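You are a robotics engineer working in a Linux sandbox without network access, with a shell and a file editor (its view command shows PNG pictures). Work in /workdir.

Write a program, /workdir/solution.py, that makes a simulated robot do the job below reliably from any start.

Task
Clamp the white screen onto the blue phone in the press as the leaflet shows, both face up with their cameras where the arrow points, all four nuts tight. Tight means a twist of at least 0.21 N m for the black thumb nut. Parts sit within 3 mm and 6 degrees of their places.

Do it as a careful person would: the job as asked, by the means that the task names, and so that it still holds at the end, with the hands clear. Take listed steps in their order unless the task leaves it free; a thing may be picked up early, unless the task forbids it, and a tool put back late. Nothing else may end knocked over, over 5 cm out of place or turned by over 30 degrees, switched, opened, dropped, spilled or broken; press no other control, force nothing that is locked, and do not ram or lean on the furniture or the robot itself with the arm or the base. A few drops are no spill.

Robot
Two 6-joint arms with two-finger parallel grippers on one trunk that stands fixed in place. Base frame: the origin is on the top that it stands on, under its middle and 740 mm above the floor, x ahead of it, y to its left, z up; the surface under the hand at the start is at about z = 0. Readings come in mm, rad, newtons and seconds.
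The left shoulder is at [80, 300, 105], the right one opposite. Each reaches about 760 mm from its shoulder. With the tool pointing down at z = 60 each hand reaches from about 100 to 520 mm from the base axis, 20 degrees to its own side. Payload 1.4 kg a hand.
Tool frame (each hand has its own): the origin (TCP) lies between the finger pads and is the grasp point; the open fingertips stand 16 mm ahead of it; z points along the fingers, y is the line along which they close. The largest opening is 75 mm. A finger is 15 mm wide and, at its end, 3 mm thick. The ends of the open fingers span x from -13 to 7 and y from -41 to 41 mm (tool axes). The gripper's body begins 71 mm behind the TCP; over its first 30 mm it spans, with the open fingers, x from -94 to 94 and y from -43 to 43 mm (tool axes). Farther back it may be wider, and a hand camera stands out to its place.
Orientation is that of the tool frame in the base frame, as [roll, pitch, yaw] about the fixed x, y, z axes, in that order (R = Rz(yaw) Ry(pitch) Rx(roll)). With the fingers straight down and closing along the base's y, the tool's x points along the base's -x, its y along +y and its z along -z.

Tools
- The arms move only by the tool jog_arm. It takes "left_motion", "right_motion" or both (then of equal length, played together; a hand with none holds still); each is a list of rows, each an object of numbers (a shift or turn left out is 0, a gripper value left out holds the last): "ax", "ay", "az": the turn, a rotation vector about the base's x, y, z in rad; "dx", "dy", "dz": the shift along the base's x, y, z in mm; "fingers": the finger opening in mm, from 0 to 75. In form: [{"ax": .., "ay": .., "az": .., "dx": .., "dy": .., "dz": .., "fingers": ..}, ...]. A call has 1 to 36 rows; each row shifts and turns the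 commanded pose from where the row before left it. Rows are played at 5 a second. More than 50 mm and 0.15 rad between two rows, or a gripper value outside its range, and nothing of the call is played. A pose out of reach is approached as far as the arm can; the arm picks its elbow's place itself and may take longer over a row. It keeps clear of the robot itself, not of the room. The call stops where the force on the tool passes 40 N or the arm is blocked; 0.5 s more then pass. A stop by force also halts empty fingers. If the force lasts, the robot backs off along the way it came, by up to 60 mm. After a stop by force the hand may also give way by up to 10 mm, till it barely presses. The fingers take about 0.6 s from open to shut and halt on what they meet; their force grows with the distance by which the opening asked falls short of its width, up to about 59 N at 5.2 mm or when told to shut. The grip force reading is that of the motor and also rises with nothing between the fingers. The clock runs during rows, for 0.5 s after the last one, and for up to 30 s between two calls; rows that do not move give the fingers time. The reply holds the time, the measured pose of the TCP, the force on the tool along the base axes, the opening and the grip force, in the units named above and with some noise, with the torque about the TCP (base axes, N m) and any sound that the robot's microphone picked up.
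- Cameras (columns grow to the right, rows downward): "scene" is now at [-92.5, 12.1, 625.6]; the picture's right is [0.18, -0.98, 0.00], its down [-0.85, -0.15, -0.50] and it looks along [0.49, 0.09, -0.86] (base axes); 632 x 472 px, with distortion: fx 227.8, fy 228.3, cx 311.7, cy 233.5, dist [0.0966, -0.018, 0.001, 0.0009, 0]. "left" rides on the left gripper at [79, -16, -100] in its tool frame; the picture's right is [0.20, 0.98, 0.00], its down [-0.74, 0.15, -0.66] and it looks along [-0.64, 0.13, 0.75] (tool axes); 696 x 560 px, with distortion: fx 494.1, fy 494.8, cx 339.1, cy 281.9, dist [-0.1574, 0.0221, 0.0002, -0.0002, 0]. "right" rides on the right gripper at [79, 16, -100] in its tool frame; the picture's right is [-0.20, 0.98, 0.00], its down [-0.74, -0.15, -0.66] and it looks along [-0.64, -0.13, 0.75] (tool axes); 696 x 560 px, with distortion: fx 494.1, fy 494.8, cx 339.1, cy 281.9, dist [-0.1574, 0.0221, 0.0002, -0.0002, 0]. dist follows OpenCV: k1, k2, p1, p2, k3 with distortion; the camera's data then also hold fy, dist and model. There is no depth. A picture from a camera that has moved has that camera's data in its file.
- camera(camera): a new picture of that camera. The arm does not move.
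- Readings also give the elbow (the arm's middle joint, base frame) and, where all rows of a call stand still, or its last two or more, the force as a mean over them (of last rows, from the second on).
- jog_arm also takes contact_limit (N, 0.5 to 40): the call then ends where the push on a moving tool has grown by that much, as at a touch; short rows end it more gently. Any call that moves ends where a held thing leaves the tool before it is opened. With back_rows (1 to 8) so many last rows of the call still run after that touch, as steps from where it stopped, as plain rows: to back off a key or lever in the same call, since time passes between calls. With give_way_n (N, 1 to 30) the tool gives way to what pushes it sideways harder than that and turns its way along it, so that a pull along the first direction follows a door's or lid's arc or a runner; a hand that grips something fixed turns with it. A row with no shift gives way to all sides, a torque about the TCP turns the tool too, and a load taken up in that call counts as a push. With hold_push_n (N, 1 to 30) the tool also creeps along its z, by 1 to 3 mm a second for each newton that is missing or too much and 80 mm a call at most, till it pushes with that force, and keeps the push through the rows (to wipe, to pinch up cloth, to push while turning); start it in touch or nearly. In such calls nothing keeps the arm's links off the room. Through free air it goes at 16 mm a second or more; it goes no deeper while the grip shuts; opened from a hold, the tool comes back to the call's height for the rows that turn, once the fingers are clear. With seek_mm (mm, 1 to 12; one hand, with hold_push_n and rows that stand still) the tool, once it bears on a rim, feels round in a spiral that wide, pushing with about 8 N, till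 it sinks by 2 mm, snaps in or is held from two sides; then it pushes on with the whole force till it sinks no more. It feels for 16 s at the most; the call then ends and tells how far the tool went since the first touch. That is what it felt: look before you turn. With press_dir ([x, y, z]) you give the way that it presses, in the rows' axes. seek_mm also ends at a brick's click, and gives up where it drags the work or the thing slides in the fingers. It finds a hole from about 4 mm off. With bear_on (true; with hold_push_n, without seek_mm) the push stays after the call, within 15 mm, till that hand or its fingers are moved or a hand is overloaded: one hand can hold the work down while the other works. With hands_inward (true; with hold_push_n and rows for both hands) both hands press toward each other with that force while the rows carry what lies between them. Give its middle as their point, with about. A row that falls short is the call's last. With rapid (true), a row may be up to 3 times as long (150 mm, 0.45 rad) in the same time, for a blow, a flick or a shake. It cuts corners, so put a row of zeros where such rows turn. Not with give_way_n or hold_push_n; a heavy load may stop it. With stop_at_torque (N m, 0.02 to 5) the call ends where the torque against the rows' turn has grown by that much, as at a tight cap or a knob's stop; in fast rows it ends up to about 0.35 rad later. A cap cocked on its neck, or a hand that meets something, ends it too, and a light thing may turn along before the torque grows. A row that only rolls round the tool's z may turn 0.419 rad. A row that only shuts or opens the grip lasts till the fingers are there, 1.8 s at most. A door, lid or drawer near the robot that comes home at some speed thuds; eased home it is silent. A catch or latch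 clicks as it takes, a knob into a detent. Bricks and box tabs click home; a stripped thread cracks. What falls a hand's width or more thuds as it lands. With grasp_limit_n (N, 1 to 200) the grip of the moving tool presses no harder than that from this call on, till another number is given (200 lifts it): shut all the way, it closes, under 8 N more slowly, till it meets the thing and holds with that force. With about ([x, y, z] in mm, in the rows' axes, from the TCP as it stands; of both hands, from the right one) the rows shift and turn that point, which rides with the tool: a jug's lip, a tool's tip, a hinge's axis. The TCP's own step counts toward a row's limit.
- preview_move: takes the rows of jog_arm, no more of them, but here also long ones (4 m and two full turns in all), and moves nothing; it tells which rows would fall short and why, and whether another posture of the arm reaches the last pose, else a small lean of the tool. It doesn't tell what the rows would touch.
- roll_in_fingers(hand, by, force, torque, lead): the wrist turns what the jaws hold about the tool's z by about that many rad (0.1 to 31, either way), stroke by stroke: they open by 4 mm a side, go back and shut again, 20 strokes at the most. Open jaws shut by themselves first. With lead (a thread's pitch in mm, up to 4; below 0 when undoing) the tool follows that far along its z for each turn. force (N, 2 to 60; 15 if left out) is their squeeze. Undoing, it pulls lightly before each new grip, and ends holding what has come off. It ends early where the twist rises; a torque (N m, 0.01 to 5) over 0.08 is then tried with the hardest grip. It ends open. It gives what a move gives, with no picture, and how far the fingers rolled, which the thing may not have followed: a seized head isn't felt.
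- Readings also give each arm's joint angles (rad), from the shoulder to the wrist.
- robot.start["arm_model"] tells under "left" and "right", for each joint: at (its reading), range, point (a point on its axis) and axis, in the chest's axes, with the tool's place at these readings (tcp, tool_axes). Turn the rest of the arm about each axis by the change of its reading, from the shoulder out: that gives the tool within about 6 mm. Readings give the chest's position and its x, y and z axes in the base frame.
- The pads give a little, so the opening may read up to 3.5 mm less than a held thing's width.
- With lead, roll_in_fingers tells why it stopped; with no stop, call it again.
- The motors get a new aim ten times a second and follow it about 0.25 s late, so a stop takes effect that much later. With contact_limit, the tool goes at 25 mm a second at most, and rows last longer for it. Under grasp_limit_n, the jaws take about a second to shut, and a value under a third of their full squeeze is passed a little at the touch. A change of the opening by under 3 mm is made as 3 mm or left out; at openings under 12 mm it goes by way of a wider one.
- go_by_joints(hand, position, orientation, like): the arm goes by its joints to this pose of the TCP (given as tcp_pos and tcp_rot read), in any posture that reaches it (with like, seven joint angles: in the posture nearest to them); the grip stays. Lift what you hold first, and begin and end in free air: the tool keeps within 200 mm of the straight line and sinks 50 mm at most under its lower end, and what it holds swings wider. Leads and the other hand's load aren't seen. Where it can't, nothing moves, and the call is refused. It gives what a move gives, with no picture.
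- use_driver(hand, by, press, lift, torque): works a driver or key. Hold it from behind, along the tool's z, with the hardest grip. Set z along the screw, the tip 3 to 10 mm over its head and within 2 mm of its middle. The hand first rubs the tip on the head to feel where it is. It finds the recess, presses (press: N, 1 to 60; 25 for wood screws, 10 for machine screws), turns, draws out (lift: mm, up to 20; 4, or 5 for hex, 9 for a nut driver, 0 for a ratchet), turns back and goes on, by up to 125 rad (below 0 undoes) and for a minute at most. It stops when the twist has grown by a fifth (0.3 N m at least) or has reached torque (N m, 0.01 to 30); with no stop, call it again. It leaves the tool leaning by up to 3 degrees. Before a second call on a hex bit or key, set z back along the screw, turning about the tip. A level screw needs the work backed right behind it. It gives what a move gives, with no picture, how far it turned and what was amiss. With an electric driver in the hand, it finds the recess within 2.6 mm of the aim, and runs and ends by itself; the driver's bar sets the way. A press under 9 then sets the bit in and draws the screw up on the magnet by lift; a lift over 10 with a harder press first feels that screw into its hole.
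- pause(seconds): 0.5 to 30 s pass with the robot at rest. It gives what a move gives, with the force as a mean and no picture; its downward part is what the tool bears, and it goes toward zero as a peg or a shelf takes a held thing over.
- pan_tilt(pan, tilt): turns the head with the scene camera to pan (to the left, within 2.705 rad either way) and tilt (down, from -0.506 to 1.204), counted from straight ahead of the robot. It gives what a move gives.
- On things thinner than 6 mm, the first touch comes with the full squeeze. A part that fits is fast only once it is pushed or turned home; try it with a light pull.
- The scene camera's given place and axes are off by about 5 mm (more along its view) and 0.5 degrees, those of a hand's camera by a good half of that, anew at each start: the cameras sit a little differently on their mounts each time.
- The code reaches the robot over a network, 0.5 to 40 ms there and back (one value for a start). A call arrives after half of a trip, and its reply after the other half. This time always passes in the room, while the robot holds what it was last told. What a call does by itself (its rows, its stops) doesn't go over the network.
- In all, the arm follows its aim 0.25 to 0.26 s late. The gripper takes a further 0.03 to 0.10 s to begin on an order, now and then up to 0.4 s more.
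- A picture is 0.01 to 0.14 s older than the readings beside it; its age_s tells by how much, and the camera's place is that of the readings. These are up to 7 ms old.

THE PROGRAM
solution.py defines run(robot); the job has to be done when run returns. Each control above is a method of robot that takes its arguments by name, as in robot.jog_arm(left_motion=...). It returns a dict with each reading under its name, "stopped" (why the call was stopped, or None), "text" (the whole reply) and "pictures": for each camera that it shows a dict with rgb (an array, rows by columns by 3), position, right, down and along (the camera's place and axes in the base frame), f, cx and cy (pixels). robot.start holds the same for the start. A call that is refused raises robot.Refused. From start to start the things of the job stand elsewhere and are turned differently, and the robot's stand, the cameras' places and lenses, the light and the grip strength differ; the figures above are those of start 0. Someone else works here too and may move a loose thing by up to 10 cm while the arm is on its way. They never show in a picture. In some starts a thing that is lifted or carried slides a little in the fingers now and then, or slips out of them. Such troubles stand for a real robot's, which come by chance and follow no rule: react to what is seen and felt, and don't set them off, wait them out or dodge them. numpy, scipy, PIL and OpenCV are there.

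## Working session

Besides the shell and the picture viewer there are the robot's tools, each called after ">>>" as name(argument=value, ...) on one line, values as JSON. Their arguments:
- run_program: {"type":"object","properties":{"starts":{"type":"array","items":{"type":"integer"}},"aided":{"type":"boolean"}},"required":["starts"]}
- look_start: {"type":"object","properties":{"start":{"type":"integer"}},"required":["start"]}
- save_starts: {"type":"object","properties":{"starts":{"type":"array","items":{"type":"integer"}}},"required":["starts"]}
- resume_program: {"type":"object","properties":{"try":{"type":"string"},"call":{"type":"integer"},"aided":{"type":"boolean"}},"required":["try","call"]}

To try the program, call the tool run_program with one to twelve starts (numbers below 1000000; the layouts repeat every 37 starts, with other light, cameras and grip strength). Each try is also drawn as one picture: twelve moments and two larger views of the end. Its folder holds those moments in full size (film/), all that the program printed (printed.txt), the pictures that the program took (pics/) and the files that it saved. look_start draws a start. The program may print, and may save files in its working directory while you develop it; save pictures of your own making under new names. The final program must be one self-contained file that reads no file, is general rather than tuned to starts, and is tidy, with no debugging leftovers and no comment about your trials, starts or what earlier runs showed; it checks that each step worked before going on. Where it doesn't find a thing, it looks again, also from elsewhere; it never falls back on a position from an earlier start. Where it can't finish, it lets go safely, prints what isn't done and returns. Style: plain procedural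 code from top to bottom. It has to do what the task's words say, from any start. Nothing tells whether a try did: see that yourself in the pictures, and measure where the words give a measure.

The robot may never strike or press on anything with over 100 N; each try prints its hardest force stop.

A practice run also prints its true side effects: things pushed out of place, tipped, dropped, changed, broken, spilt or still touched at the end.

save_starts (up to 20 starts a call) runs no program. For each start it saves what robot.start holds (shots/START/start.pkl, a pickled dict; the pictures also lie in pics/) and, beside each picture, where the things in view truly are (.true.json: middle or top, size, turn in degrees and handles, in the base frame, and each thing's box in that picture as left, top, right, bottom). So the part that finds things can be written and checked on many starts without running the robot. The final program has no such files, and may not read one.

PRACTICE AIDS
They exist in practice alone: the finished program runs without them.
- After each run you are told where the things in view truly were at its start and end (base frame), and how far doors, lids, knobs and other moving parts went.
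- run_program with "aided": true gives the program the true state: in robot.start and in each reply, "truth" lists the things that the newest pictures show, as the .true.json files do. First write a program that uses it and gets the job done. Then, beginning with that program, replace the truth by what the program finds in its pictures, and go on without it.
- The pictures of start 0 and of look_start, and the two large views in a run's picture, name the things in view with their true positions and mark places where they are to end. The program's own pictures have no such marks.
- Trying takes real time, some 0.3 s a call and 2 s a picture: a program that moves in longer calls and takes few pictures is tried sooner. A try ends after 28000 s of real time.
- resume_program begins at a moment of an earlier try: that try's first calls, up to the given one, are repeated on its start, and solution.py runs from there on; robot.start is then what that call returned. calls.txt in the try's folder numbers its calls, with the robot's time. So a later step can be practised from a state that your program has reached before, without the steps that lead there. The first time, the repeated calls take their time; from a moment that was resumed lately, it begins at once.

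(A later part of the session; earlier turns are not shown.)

View /workdir/runs/013_start1/film.png

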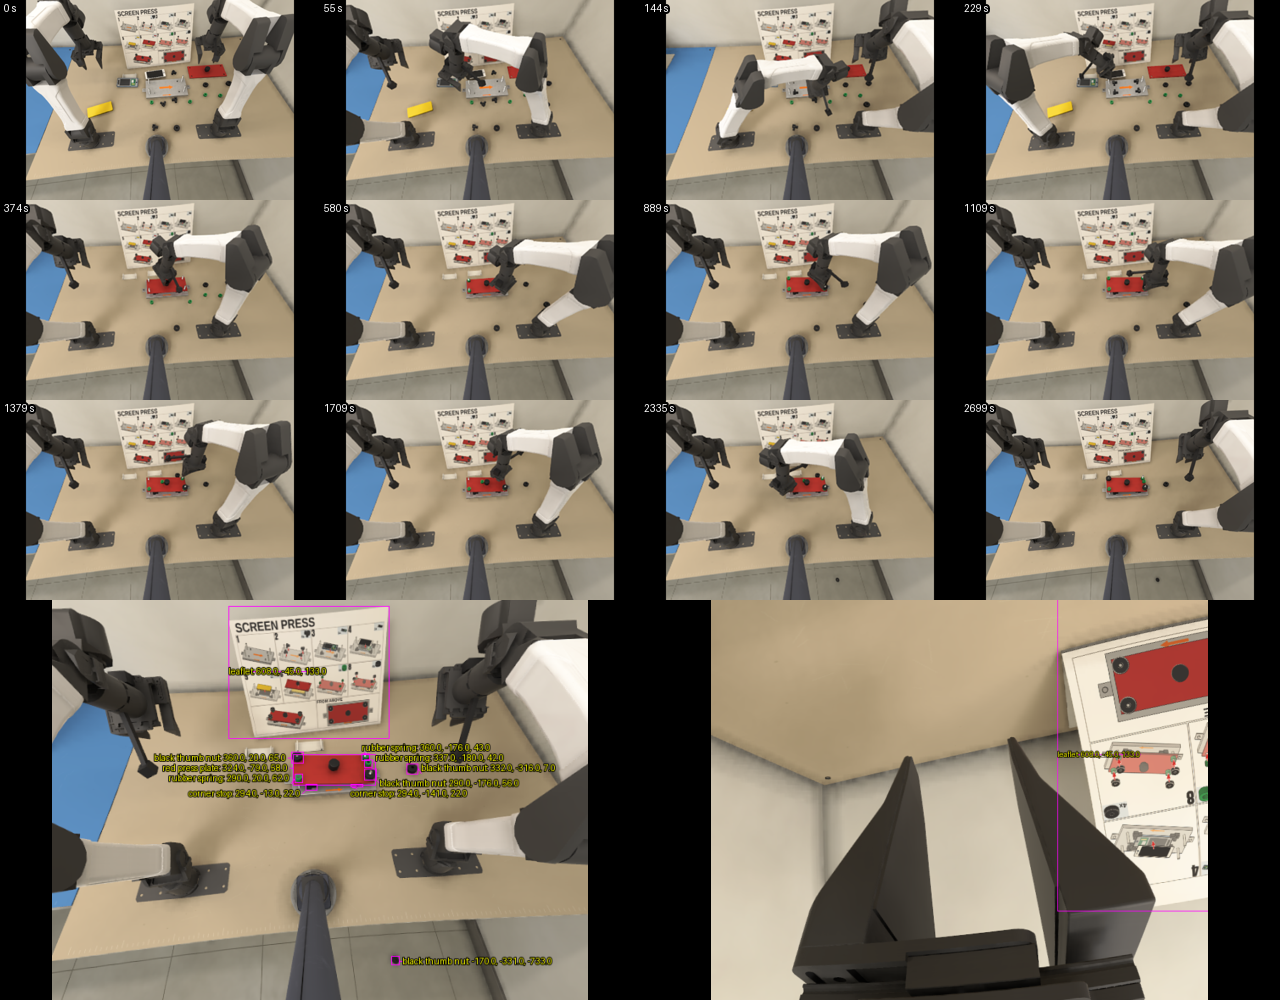

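```bash
cd /workdir && grep -v spot runs/013_start1/log.txt | awk '/spring True/{f=1} f' | grep -v "press \|settle" | sed -n '14,400p' | sed 's/  */ /g; s/stopped in row/row/; s/the commanded pose.*//' | cut -c1-135 | awk '/screw/{n++} n<3 || /screw|PLAN|SITS|nut \(/' | head -150
```

```text
[398 p115] TAKE True gap 28.4 grip 24.7
[400 p116] refit nut 0.84 269 d [ 0.2 0. -0.2 -0.2 0.1 0. ]
[402 p117] refit nut 0.82 262 d [ 0. -0. -0. -0.1 0. 0. ]
[407 p117] mv 1 miss [ 0.1 -0.3 1.4 0.1 0.1 0. ] F [-0.7 0.5 0.9]
[408 p117] mv 1 miss [-0.1 0.4 1.7 0.2 -0. 0.1] F [0.2 0. 1.9]
[408 p117] PUT True
[408 p117] screw (306.2 -170.7 67.9 y91.5 t0.0) 0.0 15
[409 p117] stroke 0 None miss [ 0.3 -0.4 -0.4 -0.4 0.4 0.1] F [ 2.2 0.9 -0.6] T [-0.05, 0.02, -0.01] 28.4
[412 p118] refit nut 0.79 326 d [-0.9 -0.4 -8.3 -0.2 0.2 0. ]
[412 p118] nut (98.3 -35.1 58.8 y-179.9 t0.3)
[415 p118] stroke 1 None miss [ 0.2 0.3 0.1 -0.5 0.4 0.9] F [1.2 0.9 2. ] T [0.04, -0.21, 0.05] 29.2
[420 p118] stroke 2 None miss [-0.3 0.1 -0.2 -0.4 0. 0.9] F [ 2.6 -1. 0.4] T [0.1, -0.14, 0.05] 28.4
[425 p118] stroke 3 None miss [-0.1 -0.3 0.4 -0.2 -0.4 0.7] F [ 2.7 1. -0.1] T [-0.06, 0.1, 0.05] 29.2
[428 p119] refit nut 0.75 322 d [-0.4 -0.1 -0.3 -0.1 0.3 0. ]
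[428 p119] nut (98.7 -35.0 56.2 y-179.9 t0.3)
[432 p119] stroke 4 None miss [-0.2 -0.2 0.1 -0.1 -0. 0.7] F [2.8 0. 0.5] T [0.12, -0.1, 0.02] 28.4
[437 p119] stroke 5 None miss [ 0. -0.4 0.3 -0.2 0. 0.7] F [-1.4 0.1 -0.1] T [0.09, -0.15, 0.03] 29.2
[442 p119] stroke 6 None miss [-0.4 0.3 0.1 -0. -0.2 1.1] F [ 3.2 0.7 -0.3] T [0.03, -0.07, 0.09] 28.8
[445 p120] refit nut 0.69 285 d [-0.2 -0.1 0.3 -0. 0.4 0. ]
[445 p120] nut (99.0 -34.9 54.1 y-179.9 t0.4)
[448 p120] stroke 7 None miss [-0.4 1.2 -0.4 0. -0.5 0.8] F [3.5 0.4 1.6] T [-0.01, -0.05, 0.04] 29.2
[453 p120] stroke 8 None miss [ 0.1 -0.2 -0.3 -0.1 -0.5 1. ] F [ 4.1 2.1 -0.2] T [-0.02, 0.15, 0.05] 28.8
[458 p120] stroke 9 None miss [-0.3 1.2 0.5 0. -0.5 0.8] F [ 0.7 -1.6 0. ] T [0.14, -0.05, 0.04] 29.2
[461 p121] refit nut 0.66 260 d [ 0.1 0. 0.1 -0. 0.2 -0. ]
[461 p121] nut (98.8 -34.9 51.9 y-179.9 t0.2)
[465 p121] stroke 10 None miss [ 0.3 -0.2 -0.1 -0.3 0.3 1.2] F [1.8 0.8 0.3] T [-0.06, -0.16, 0.09] 28.8
[470 p121] stroke 11 None miss [-0.1 0.6 0.1 0. 0. 1.3] F [1.3 0.7 2.9] T [0.03, -0.21, 0.03] 29.2
[475 p121] stroke 12 None miss [-0.3 1. 0.1 0.3 -0.5 0.7] F [3.1 0.3 1.2] T [-0.02, 0.2, 0.1] 28.8
[478 p122] refit nut 0.68 268 d [-0.2 0.1 -0. -0. 0.2 -0. ]
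[478 p122] nut (99.1 -35.0 49.5 y-179.9 t0.2)
[481 p122] stroke 13 None miss [ 0.1 0.3 -0.4 0. -0.1 1.2] F [3. 2.1 1. ] T [-0.07, 0.15, 0.11] 28.8
[486 p122] stroke 14 None miss [-0.4 -0.1 0. -0. -0.5 2. ] F [ 2.1 -1.2 -0.2] T [0.04, -0.09, 0.26] 28.8
[491 p122] stroke 15 None miss [-0.3 0.1 -0.7 -0.2 -0.7 1.8] F [4.3 0.1 0.7] T [-0.07, 0.14, 0.27] 28.8
[494 p123] refit nut 0.61 245 d [ 0.6 0.1 1.2 -0.2 0.3 0. ]
[494 p123] nut (98.5 -35.1 48.4 y-179.9 t0.4)
[497 p123] stroke 16 None miss [-0.4 0.5 -0.3 -0.2 -0.4 2. ] F [ 4.1 -0.4 2.5] T [0.03, -0.2, 0.18] 29.2
[502 p123] stroke 17 None miss [-0.4 -0.7 -0.2 -0.4 -0.8 2.1] F [-0.2 -1.7 -0.8] T [0.02, -0.05, 0.23] 29.2
[507 p123] stroke 18 None miss [-0.1 -1.1 -0.5 -0.6 -0.3 2.4] F [3.6 0.4 2.4] T [0.0, -0.15, 0.26] 28.8
[510 p124] refit nut 0.58 234 d [-0.4 -0.2 1.7 -0.1 0.1 0. ]
[510 p124] nut (98.9 -34.9 47.7 y-179.9 t0.1)
[513 p124] STOP jog_arm row 13 (right hand): the torque grew by the amount asked; 
[513 p124] stroke 19 row 13 (right hand): the torque grew by the amount asked; 
[516 p125] refit nut 0.60 238 d [ 0.1 -0.3 2.8 0. 0.3 0. ]
[516 p125] nut (98.3 -34.9 48.1 y-179.9 t0.3)
[520 p125] stroke 20 None miss [-0.4 -0.2 0.2 -0.2 -0.5 2.1] F [ 3.9 -1. 2.8] T [-0.04, 0.14, 0.24] 28.8
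[525 p125] stroke 21 None miss [ 0.1 4.2 0.5 1.4 -0.8 2.1] F [2.4 3.7 1.6] T [-0.05, -0.05, 0.23] 29.2
[528 p126] refit nut 0.59 238 d [ 0.2 -0.3 4.5 -0. 0.3 0. ]
[528 p126] nut (98.3 -34.8 48.2 y-179.9 t0.3)
[531 p126] stroke 22 None miss [ 0.2 -1.2 -0.1 -0.6 -0.8 2.2] F [3.7 0.4 0.6] T [-0.11, 0.06, 0.27] 29.2
[536 p126] stroke 23 None miss [ 0.3 -1. -0.6 -0.3 -0.3 2.1] F [1.4 0. 1.8] T [-0.05, 0.04, 0.26] 29.2
[541 p126] stroke 24 None miss [ 0.4 -0.2 -1.2 -0.3 -0.2 2. ] F [ 2.6 -0.3 1. ] T [-0.02, -0.01, 0.19] 29.2
[544 p127] refit nut 0.19 40 d [-0.7 -0.5 -3.6 0.1 -0.1 -0. ]
[544 p127] nut (99.2 -34.6 37.8 y-179.9 t0.1)
[547 p127] stroke 25 None miss [ 0.4 -1.9 -0.9 -0.5 0.1 2.2] F [2.5 0.2 0.1] T [-0.03, -0.07, 0.24] 29.2
[552 p127] stroke 26 None miss [-0.2 -0.4 -0.3 -0.2 -0.5 1.9] F [ 3.2 -0.9 3.5] T [-0.05, -0.11, 0.26] 29.2
[557 p127] stroke 27 None miss [ 0.4 -0.8 -0.1 -0.7 -0.1 2.1] F [2.6 0.1 0.1] T [-0.05, 0.0, 0.26] 29.2
[560 p128] refit nut 0.18 38 d [-0.5 -0.5 -4.3 0.1 -0. 0. ]
[560 p128] nut (98.9 -34.6 34.7 y-179.9 t0.1)
[563 p128] stroke 28 None miss [ 0.5 -1.1 -0.3 -0.3 -0.5 2. ] F [2.8 1.4 1.5] T [-0.03, 0.04, 0.23] 29.2
[568 p128] stroke 29 None miss [ 0.1 -0.3 0.6 -0.5 -0.3 1.7] F [3. 0.3 2.1] T [-0.01, -0.06, 0.24] 29.2
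[573 p128] stroke 30 None miss [ 0.1 -0.4 -0.4 -0.5 -0.4 1.8] F [ 1.6 -0.6 0.5] T [-0.06, 0.08, 0.21] 29.2
[576 p129] refit nut 0.22 42 d [-0.6 -0.5 -3.4 0.1 -0. 0. ]
[576 p129] nut (99.1 -34.6 33.3 y-179.9 t0.1)
[579 p129] stroke 31 None miss [ 0. 5. 0.3 1.3 -0.3 1.9] F [-2.2 0.3 0.6] T [0.09, -0.12, 0.2] 28.8
[584 p129] stroke 32 None miss [-0.4 11.6 1.2 3. -0.3 2.1] F [5. 5.7 0.1] T [0.0, 0.14, 0.29] 28.8
[589 p129] stroke 33 None miss [-0.6 12.5 1.8 2.9 -0.3 2.1] F [ 2.1 3.3 -0.4] T [0.05, -0.07, 0.22] 28.8
[592 p130] refit nut 0.27 48 d [-1.1 0.1 -3.2 -0. -0.1 0. ]
[592 p130] nut (99.6 -35.3 31.1 y-179.9 t0.1)
[596 p130] stroke 34 None miss [-0.4 11.9 2.1 2.8 -1.2 2.5] F [ 1.2 5.8 -0.1] T [0.01, -0.09, 0.29] 28.8
[602 p130] STOP jog_arm row 21 (right hand): the torque grew by the amount asked; 
[602 p130] stroke 35 row 21 (right hand): the torque grew by the amount asked; 
[605 p131] refit nut 0.26 49 d [-0.3 0.9 1. -0.2 -0.1 -0. ]
[605 p131] nut (98.8 -36.0 33.8 y-179.9 t0.2)
[608 p132] refit nut 0.27 44 d [-0.3 -0.2 -0.4 -0.1 0.1 0. ]
[608 p132] SITS False nut
[608 p132] PLAN nut right slot 0 cost 1.1 seat [0.0, 0.0, 0.79, 0.0, 0.0] gap 46 at (97.2 -105.1 -1.9 y-0.1 t0.3)
[610 p133] refit nut 0.95 331 d [ 1.5 -0. -0.5 -0. 0.1 -0. ]
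[613 p134] refit nut 0.87 352 d [ 0.3 0.5 -0.1 -0.1 0.1 0. ]
[616 p134] mv 1 miss [ 0.8 -0.9 0.4 0.2 -0. 0.2] F [-1. -1.2 0.3]
[619 p135] refit nut 0.63 201 d [ 0.6 -0.3 0.2 -0.9 0.8 0. ]
[619 p135] TAKE True gap 28.4 grip 24.4
[621 p136] refit nut 0.79 253 d [ 0.1 -0.2 0.1 0.1 -0.1 -0. ]
[623 p137] refit nut 0.80 254 d [ 0.1 0. -0.1 0. -0. 0. ]
[628 p137] mv 1 miss [ 2. 0. -0.9 0. 0. -0. ] F [-0.6 0.3 3.5]
[629 p137] mv 1 miss [ 1.8 -0.1 0.4 0.1 -0.1 -0.1] F [3.4 3. 7.6]
[629 p137] PUT True
[629 p137] screw (378.7 -170.5 67.1 y91.2 t0.0) 0.0 15
[630 p137] stroke 0 None miss [0.5 3.5 3. 1.5 0.2 0.7] F [ 1.4 0.5 10.1] T [-0.05, -0.08, 0.01] 28.4
[633 p138] refit nut 0.04 17 d [-0.9 -0.2 -5.5 0.1 -0.2 0. ]
[633 p138] nut (99.8 37.4 60.8 y179.8 t0.3)
[636 p138] STOP jog_arm row 1 (right hand): the held thing left the tool; 
[637 p138] stroke 1 None miss [-3.5 0.2 1.2 -0. 0.6 0.5] F [2.1 0. 5.3] T [-0.04, 0.01, 0.02] 0.0
[642 p138] stroke 2 None miss [-1.6 0.5 -0. 0.4 0.6 1.4] F [2.9 0.4 2.5] T [0.09, 0.0, 0.16] 7.2
[647 p138] stroke 3 None miss [-1.2 0. 0.1 0.8 0.7 1.5] F [ 3.8 -0.1 3.1] T [0.04, -0.05, 0.13] 7.2
[650 p139] refit nut 0.05 22 d [-0.8 0. -4.3 0. -0.2 0. ]
[650 p139] nut (99.7 37.1 59.7 y179.8 t0.2)
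[653 p139] stroke 4 None miss [-1.4 0.1 0.9 0.5 0.6 1.6] F [2.8 0. 1.2] T [0.09, -0.03, 0.15] 7.2
[658 p139] stroke 5 None miss [-1.6 1.3 0.6 0.3 0.6 1.7] F [ 2.6 -0.1 2.8] T [0.04, -0.08, 0.15] 7.2
[663 p139] stroke 6 None miss [-1.3 0.9 0.6 0.6 0.9 1.7] F [-0.2 0.1 2. ] T [0.11, -0.09, 0.14] 7.2
[666 p140] refit nut 0.08 32 d [-0.8 -0.2 -4.5 0.1 -0.1 -0. ]
[666 p140] nut (99.7 37.3 57.1 y179.8 t0.2)
[669 p140] stroke 7 None miss [-1.8 0.6 0.7 0.3 0.2 1.5] F [4.4 1.4 0.3] T [0.05, 0.06, 0.19] 7.2
[675 p140] stroke 8 None miss [-1.6 1.3 1. 0.4 1. 1.7] F [ 0.7 -1.8 4. ] T [0.13, -0.1, 0.12] 7.2
[680 p140] stroke 9 None miss [-1.5 -0. 0.6 0.6 0.3 1.5] F [3.6 1.2 2.5] T [0.05, 0.04, 0.18] 7.2
[683 p141] refit nut 0.10 41 d [-1.1 0.8 -2.9 -0.2 -0.2 -0. ]
[683 p141] nut (100.0 36.4 56.4 y179.8 t0.3)
[686 p141] stroke 10 None miss [-1.9 0.7 0.3 0.3 0.5 1.7] F [ 2.9 -0.3 2.9] T [0.1, -0.06, 0.14] 7.2
[691 p141] stroke 11 None miss [-1.9 1.2 0.5 0.2 0.7 1.2] F [ 2. -0.6 1.9] T [0.14, -0.08, 0.15] 7.2
[696 p141] stroke 12 None miss [-1.9 0.1 0.2 0.3 0.5 1.5] F [ 4.4 -0.4 2.8] T [0.05, 0.03, 0.16] 7.2
[699 p142] refit nut 0.07 28 d [ 0.1 -0.1 -0.5 0. -0. 0. ]
[699 p142] nut (98.8 37.3 56.4 y179.8 t0.0)
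[702 p142] stroke 13 None miss [-2. 0.8 0.4 0.1 0.5 1.6] F [ 2.1 -1.3 1.7] T [0.1, -0.12, 0.13] 7.2
[707 p142] stroke 14 None miss [-1.9 1.3 1.1 0.2 0.5 1.7] F [ 3.1 -0.8 1.7] T [0.09, -0.08, 0.15] 7.2
[712 p142] stroke 15 None miss [-1.9 0.9 0.8 0.3 0.7 2.1] F [-0.2 -0.5 1.7] T [0.13, -0.14, 0.14] 7.6
[715 p143] refit nut 0.05 20 d [-0.1 1.3 3.7 -0.2 -0.1 -0. ]
[715 p143] nut (99.0 35.8 58.3 y179.8 t0.2)
[718 p143] stroke 16 None miss [-1.8 0.2 1. 0.4 0.3 1.7] F [4.8 1.1 1.5] T [0.0, 0.08, 0.19] 7.2
[723 p143] stroke 17 None miss [-2. 0.9 0.7 0.3 0.1 1.3] F [4. 0.5 2.3] T [-0.07, 0.17, 0.15] 7.6
[729 p143] stroke 18 None miss [-1.7 -0.2 1. 0.3 0.3 1.4] F [3.6 0.5 2.3] T [-0.03, 0.08, 0.16] 7.2
[732 p144] refit nut 0.06 27 d [ 0. 1.2 5. -0.2 0. -0. ]
[732 p144] nut (98.9 36.0 57.3 y179.8 t0.2)
[735 p144] stroke 19 None miss [-1.6 0.6 1.1 0.2 0.5 1.4] F [-4.5 -1.2 -0.2] T [0.17, -0.29, 0.06] 7.2
[740 p144] stroke 20 None miss [-1.1 -0.4 1.1 0.3 0.3 1.4] F [0.8 1.5 0. ] T [-0.08, 0.03, 0.14] 7.2
[746 p144] stroke 21 None miss [-1.2 -0.3 1.2 0.5 0.7 1.9] F [ 2.7 -1.4 5.9] T [0.09, -0.15, 0.14] 7.6
[749 p145] refit nut 0.05 17 d [-0.2 -1.5 -5.1 0.2 -0. -0. ]
[749 p145] nut (99.1 38.6 44.8 y179.8 t0.2)
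[752 p145] stroke 22 None miss [-1.7 0.8 0.5 0.4 1. 1.8] F [ 2.3 -0.9 1.4] T [0.31, -0.2, 0.14] 7.6
[757 p145] stroke 23 None miss [-1.3 -0.2 0.5 0.3 0.6 1.8] F [ 1.3 -0.3 3. ] T [0.06, -0.28, 0.15] 7.6
[762 p145] stroke 24 None miss [-1.5 0.8 -0. 0.4 0.5 1.7] F [ 3.5 -0.4 3.3] T [0.09, -0.1, 0.12] 7.6
[765 p146] refit nut 0.12 46 d [-0.5 0. -2.6 -0.1 -0.1 0. ]
[765 p146] nut (99.4 37.1 45.0 y179.8 t0.1)
[768 p146] stroke 25 None miss [-1.8 1.1 0.4 0.3 0.5 1.7] F [2.7 0. 3.2] T [0.21, -0.2, 0.2] 7.6
[773 p146] stroke 26 None miss [-1.4 1.4 1. 0.4 0.1 1.3] F [ 1.4 -0.2 4.1] T [-0.11, 0.15, 0.18] 7.6
[778 p146] stroke 27 None miss [-1.3 4.7 1.6 1.5 0.5 1.7] F [2.3 3.2 3.1] T [0.06, -0.14, 0.11] 7.6
[781 p147] refit nut 0.09 33 d [-0.2 -0.1 -1.8 0. -0. -0. ]
[781 p147] nut (99.1 37.3 43.4 y179.8 t0.0)
[784 p147] stroke 28 None miss [-2.1 1.1 1. 0.6 0.5 1.2] F [2.7 1.4 2.1] T [0.04, 0.0, 0.04] 16.8
[789 p147] stroke 29 None miss [-1.7 1.3 1. 0.8 0.6 0.8] F [2.6 1.3 4.2] T [0.02, 0.02, 0.06] 17.2
[794 p147] stroke 30 None miss [-1.2 1.5 0.2 0.7 0.3 1. ] F [ 3.2 -0.4 3.4] T [0.04, -0.01, 0.04] 17.2
[797 p148] refit nut 0.09 32 d [ 0.9 -1.8 0.5 0.2 0.1 -0. ]
[797 p148] nut (98.0 38.9 43.4 y179.8 t0.2)
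[800 p148] stroke 31 None miss [-1.4 2. 0.5 0.7 0.6 0.8] F [3.3 0.5 3.4] T [-0.01, -0.07, 0.04] 17.2
[805 p148] stroke 32 None miss [-0.8 2.6 0.7 0.9 0.4 0.9] F [2. 0.3 3.8] T [-0.01, -0.04, 0.02] 17.2
[810 p148] stroke 33 None miss [-1.9 1.6 1.3 0.7 0.6 0.8] F [ 0.7 -0.5 2. ] T [0.07, -0.01, 0.06] 17.2
[813 p149] refit nut 0.22 58 d [ 0.7 -3. -4.3 0.3 0.1 0. ]
[813 p149] nut (98.2 40.1 36.2 y179.8 t0.3)
[816 p149] stroke 34 None miss [-1.7 2.2 0.8 0.6 0.8 0.9] F [ 2.7 -0.2 1.4] T [0.07, -0.05, 0.02] 17.2
[821 p149] stroke 35 None miss [-1.8 3. 0.5 0.9 0.9 0.9] F [1.8 1.5 3.4] T [-0.01, -0.05, 0.02] 17.2
[826 p149] stroke 36 None miss [-1.4 2.5 0.5 1. 0.7 0.6] F [2.7 1.4 1.4] T [0.09, 0.03, 0.02] 17.2
[829 p150] refit nut 0.26 66 d [ 1.1 -3. -2.9 0.3 0.2 0. ]
```

```bash
cd /workdir && wc -l src/*.py dev/*.py && cat src/10_geom.py src/15_arm.py src/27_parts.py
```

```text
   91 src/10_geom.py
   72 src/15_arm.py
   71 src/20_edges.py
   41 src/25_hand.py
   95 src/27_parts.py
  163 src/30_fit.py
   86 src/35_colour.py
   99 src/40_calib.py
  139 src/45_room.py
  104 src/50_motion.py
  173 src/55_see.py
  156 src/58_survey.py
  199 src/60_plan.py
  186 src/65_handle.py
   47 src/70_screw.py
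   45 src/80_main.py
   42 dev/base.py
   63 dev/dbg.py
   25 dev/e1.py
   26 dev/e2.py
    3 dev/e3.py
   17 dev/e4.py
    8 dev/e5.py
   21 dev/expl.py
   35 dev/h.py
   38 dev/kin.py
 2045 total
import cv2
import numpy as np
from scipy.optimize import linear_sum_assignment
from scipy.spatial.transform import Rotation

# ---------------------------------------------------------------- geometry (mm, rad; poses are 4 x 4)

UP = np.array([0.0, 0.0, 1.0])


def unit(v):
    v = np.asarray(v, float)
    return v / (np.linalg.norm(v, axis=-1, keepdims=True) + 1e-12)


def turn(v):
    return cv2.Rodrigues(np.asarray(v, float))[0]


def turn_of(R):
    return Rotation.from_matrix(R).as_rotvec()


def pose(p=(0, 0, 0), R=None):
    T = np.eye(4)
    T[:3, 3] = p
    if R is not None:
        T[:3, :3] = R
    return T


def flat(x, y, z=0.0, yaw=0.0):
    return pose((x, y, z), turn([0, 0, yaw]))


def inv(T):
    return pose(-T[:3, :3].T @ T[:3, 3], T[:3, :3].T)


def apply(T, X):
    return np.asarray(X, float) @ T[:3, :3].T + T[:3, 3]


def step_of(T):
    return np.r_[T[:3, 3], turn_of(T[:3, :3])]


def stepped(d):
    return pose(d[:3], turn(d[3:]))


def yaw_of(T):
    return np.arctan2(T[1, 0], T[0, 0])


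def tilt_of(T):
    return np.arccos(np.clip(T[2, 2], -1, 1))


def wrap(a):
    return (a + np.pi) % (2 * np.pi) - np.pi


def gap_between(A, B):
    d = step_of(inv(A) @ B)
    return np.linalg.norm(d[:3]), np.linalg.norm(d[3:])


def lifted(T, dz):
    return pose((0, 0, dz)) @ T


def rect(x0, x1, y0, y1):
    return np.array([[x0, y0], [x1, y0], [x1, y1], [x0, y1]], float)


def circle(r, x=0.0, y=0.0, n=32):
    a = np.arange(n) * 2 * np.pi / n
    return np.c_[x + r * np.cos(a), y + r * np.sin(a)]


def rounded(a, b, r):
    t = np.linspace(0, np.pi / 2, 4)
    corners = [(a - r, b - r), (r - a, b - r), (r - a, r - b), (a - r, r - b)]
    return np.vstack([np.c_[x + r * np.cos(t + k * np.pi / 2), y + r * np.sin(t + k * np.pi / 2)]
                      for k, (x, y) in enumerate(corners)])


def at_height(poly, z):
    return np.c_[poly, np.full(len(poly), float(z))]


# ---------------------------------------------------------------- the arms

HANDS = ("left", "right")
JOINTS = [0, 1, 3, 4, 5, 6]
DOWN = np.diag([-1.0, 1.0, -1.0])


def arm_of(start, hand):
    """The arm's joints, and the measures of its upper arm, forearm and wrist."""
    model = start["arm_model"][hand]
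    at, axis = np.array(model["at"])[JOINTS], unit(np.array(model["axis"])[JOINTS])
    point = np.array(model["point"])[JOINTS] + np.round(start["chest position"])
    tool = pose(model["tcp"] + np.round(start["chest position"]),
                Rotation.from_matrix(np.array(model["tool_axes"]).T).as_matrix())
    wrist = point[5] + axis[5] * ((point[4] - point[5]) @ axis[5])
    links = np.diff([*point[1:4], wrist], axis=0)
    out = np.cross(axis[1], UP)
    foot = np.r_[point[0, :2], point[1, 2]]
    return dict(limits=np.array(model["range"])[JOINTS], side=-np.sign(axis[0, 2]), wrist=apply(inv(tool), wrist),
                shoulder=(foot, (point[1] - foot) @ out), lengths=np.linalg.norm(links, axis=1),
                bend=wrap(np.arctan2(links @ out, links @ UP) - np.cumsum(at[1:4])))


def arm_at(arm, q):
    """For joint angles: the tool's pose, and the points of shoulder, elbow, wrist bend and wrist."""
    q = np.asarray(q, float)[..., None]
    heading = -arm["side"] * q[..., 0, :]
    out = np.cos(heading) * (1, 0, 0) + np.sin(heading) * (0, 1, 0)
    across = np.cross(UP, out)
    angles = np.cumsum(q[..., 1:4, :], -2) + arm["bend"][:, None]
    links = np.sin(angles) * out[..., None, :] + np.cos(angles) * UP
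    shoulder = (arm["shoulder"][0] + out * arm["shoulder"][1])[..., None, :]
    points = np.cumsum(np.concatenate([shoulder, links * arm["lengths"][:, None]], -2), -2)
    z = np.sin(q[..., 4, :]) * links[..., 2, :] - arm["side"] * np.cos(q[..., 4, :]) * across
    pivot, roll = np.cross(links[..., 2, :], across), -arm["side"] * q[..., 5, :]
    x = np.sin(roll) * np.cross(pivot, z) - np.cos(roll) * pivot
    T = np.zeros(q.shape[:-2] + (4, 4))
    T[..., :3, :3], T[..., 3, 3] = np.stack([x, np.cross(z, x), z], -1), 1
    T[..., :3, 3] = points[..., 3, :] - T[..., :3, :3] @ arm["wrist"]
    return T, points


def tool_at(arm, q):
    return arm_at(arm, q)[0]


def joints_for(arm, T):
    """The joint angles for tool poses; a pose out of reach gives a stretched arm."""
    R = T[..., :3, :3]
    wrist = T[..., :3, 3] + R @ arm["wrist"]
    out = unit((wrist - arm["shoulder"][0]) * (1, 1, 0))
    across, along = np.cross(UP, out), R[..., 2]
    sideways = (along * across).sum(-1)
    last = unit(along - across * sideways[..., None])
    a, b, c = arm["lengths"]
    span = wrist - c * last - arm["shoulder"][0] - out * arm["shoulder"][1]
    d = np.linalg.norm(span, axis=-1)
    lean = np.arctan2((span * out).sum(-1), span[..., 2])
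    upper = lean - np.arccos(np.clip((a * a + d * d - b * b) / (2 * a * d), -1, 1))
    fore = lean + np.arccos(np.clip((b * b + d * d - a * a) / (2 * b * d), -1, 1))
    hand = np.arctan2((last * out).sum(-1), last[..., 2]) % (2 * np.pi)
    sums = np.stack([upper, fore, hand], -1) - arm["bend"]
    pivot = np.cross(last, across)
    roll = np.arctan2((R[..., 1] * pivot).sum(-1), -(R[..., 0] * pivot).sum(-1))
    return np.stack([-arm["side"] * np.arctan2(out[..., 1], out[..., 0]), *np.moveaxis(np.diff(sums, prepend=0), -1, 0),
                     np.arccos(-arm["side"] * sideways), -arm["side"] * roll], -1)


def aimed(yaw, lean=0.0, towards=0.0):
    """The tool pointing down with its camera side opposite yaw, leant so that its fingers point towards a heading."""
    return turn(lean * np.array([np.sin(towards), -np.cos(towards), 0])) @ turn([0, 0, yaw]) @ DOWN
# ---------------------------------------------------------------- the parts (own frames: on their foot, z up)

SLAB_TOP, PIN_TOP, POST_TOP, PLATE_TOP = 14.0, 26.0, 68.0, 6.0
CORNERS = [(1, 1), (1, -1), (-1, -1), (-1, 1)]
POSTS = np.array(CORNERS) * (98.0, 35.0)
PINS = np.array(CORNERS) * (70.5, 37.0)


def arrow(tail, head, tip, shaft, wide, y):
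    return np.array([[tail, -shaft], [head, -shaft], [head, -wide], [tip, 0], [head, wide], [head, shaft],
                     [tail, shaft]]) + (0, y)


def press_model():
    """x runs along the arrow."""
    slab = rect(-119.9, 119.9, -59.9, 59.9)
    pieces = [loft([(slab, 0), (slab, 12.6), (rect(-118.5, 118.5, -58.5, 58.5), SLAB_TOP)], ANY, crease=0),
              drawn(arrow(-40, 17.8, 40, 6.05, 15, 0), SLAB_TOP, ORANGE),
              drawn(arrow(-25, 11, 25, 2.4, 6, -52), SLAB_TOP, ORANGE)]
    pieces += [only_hiding(block(rect(*ends, -12, 12), 0, 5, ANY)) for ends in ((-143, -120), (120, 143))]
    for post, pin in zip(POSTS, PINS):
        rod, square = circle(3.9, *post, 24), rect(-3, 3, -3, 3) + pin
        pieces.append(loft([(rod, SLAB_TOP), (rod, 66.5), (circle(3.1, *post, 24), POST_TOP)], ANY, crease=0, smooth=True))
        pieces.append(loft([(square, SLAB_TOP), (square, 24.2), (rect(-1.7, 1.7, -1.7, 1.7) + pin, PIN_TOP)], ANY))
    return make_model(pieces, 1.5)


def phone_model():
    """x runs towards the camera."""
    marks = [(rounded(60.1, 26.6, 4.5), LIGHT), (rect(-45.3, 15.1, -21.2, 21.2), DARK),
             (rect(20.2, 47.8, -21.2, 21.2), DARK), (rect(23.7, 36.6, -3.15, 16.8), LIGHT),
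             (rect(25, 44.2, -14.3, -8), LIGHT), (rect(-56.8, -49.3, -14.7, 14.7), DARK),
             (circle(1, n=12) * (3.8, 4.7) + (54.8, 0), DARK)]
    body = only_hiding(block(rounded(63, 29.5, 4), 0, 8, ANY))
    return make_model([body] + [drawn(poly, 8, colour) for poly, colour in marks], 1.5)


def screen_model():
    """x runs towards the camera."""
    marks = [rect(-52.2, 48.5, -26.45, 26.45), circle(3.1, 56.05, 0, 12), rect(55, 56.8, 8.4, 19.9)]
    return make_model([block(rounded(63, 29.55, 4), 0.4, 2, LIGHT, crease=0)] + [drawn(m, 2, DARK) for m in marks], 1.5)


def pad_model():
    return make_model([block(rounded(62, 28.4, 4), 0.8, 10, YELLOW, smooth=True)], 1.5)


def plate_model():
    knob = [(circle(13.4), 14), (circle(14.65), 15.2), (circle(14.65), 32.4), (circle(13.4), 33.6)]
    pieces = [block(rect(-112, 112, -48, 48), 0.8, PLATE_TOP, RED, crease=0.3), loft(knob, DARK, crease=0, smooth=True),
              only_hiding(block(circle(9), PLATE_TOP, 14, DARK))]
    return make_model(pieces + [drawn(circle(4.6, *post, 12), PLATE_TOP, DARK) for post in POSTS], 1.5)


def stop_model():
    """The origin is under the hole; the arms run along -x and -y."""
    arm = [(rect(-21, -6, -7, 3), 0), (rect(-21, -6, -7, 3), 11.2), (rect(-21, -6, -4.8, 3), 14)]
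    return make_model([block(rect(-7, 8, -7, 8), 0, 14, DARK, crease=0), drawn(rect(-3.15, 3.15, -3.15, 3.15), 14, DARK),
                       loft(arm, DARK, crease=0), loft([(p[::-1, ::-1], z) for p, z in arm], DARK, crease=0)], 1.0, True)


def spring_model():
    return make_model([block(circle(9.4), 0, 12, GREEN, crease=0.3, smooth=True), drawn(circle(4.3, n=16), 12, DARK)], 1.0)


def nut_model():
    rings = [(circle(14.1), 0), (circle(14.7), 0.6), (circle(14.7), 12.4), (circle(14.1), 13)]
    return make_model([loft(rings, DARK, crease=0, smooth=True), drawn(circle(4.3, n=16), 13, DARK)], 1.0)


LEAFLET_FACE = pose((0, -96, 2), turn([np.radians(62), 0, 0]))


def leaflet_model():
    pictures = [rect(34, 166, 15, 74), np.array([[-89, 141], [-22, 123], [-9, 141], [-76, 158]]),
                np.array([[-155, 59], [-60, 28], [-45, 56], [-135, 78]])]
    pieces = [block(rect(-210, 210, 0, 298), -2, 0, LIGHT, crease=0)] + [drawn(p, 0, (0, -0.7, -0.7)) for p in pictures]
    return make_model([shifted(piece, LEAFLET_FACE) for piece in pieces], 4)


def part_kind(model, low, high, count, width, squeeze, **more):
    """A kind of part: its box, how many there are, its width in the fingers and the force that holds it."""
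    return dict(model=model, low=np.array(low, float), high=np.array(high, float), count=count, width=width,
                squeeze=squeeze, **more)


PRESS, LEAFLET = press_model(), leaflet_model()
KINDS = {"stop": part_kind(stop_model(), (-21, -21, 0), (8, 8, 14), 4, 29, 30, colour="dark"),
         "phone": part_kind(phone_model(), (-63, -29.5, 0), (63, 29.5, 8), 1, 59, 25, colour="dark"),
         "screen": part_kind(screen_model(), (-63, -29.5, 0), (63, 29.5, 2), 1, 59, 15, colour="dark"),
         "pad": part_kind(pad_model(), (-62, -28.5, 0), (62, 28.5, 10), 1, 57, 8, colour="yellow"),
         "plate": part_kind(plate_model(), (-112, -48, 0), (112, 48, PLATE_TOP), 1, 29.5, 45, colour="red"),
         "spring": part_kind(spring_model(), (-9.5, -9.5, 0), (9.5, 9.5, 12), 4, 19, 8, colour="green"),
         "nut": part_kind(nut_model(), (-15, -15, 0), (15, 15, 13), 4, 30, 25, colour="dark")}
ROUND = ("spring", "nut")
```

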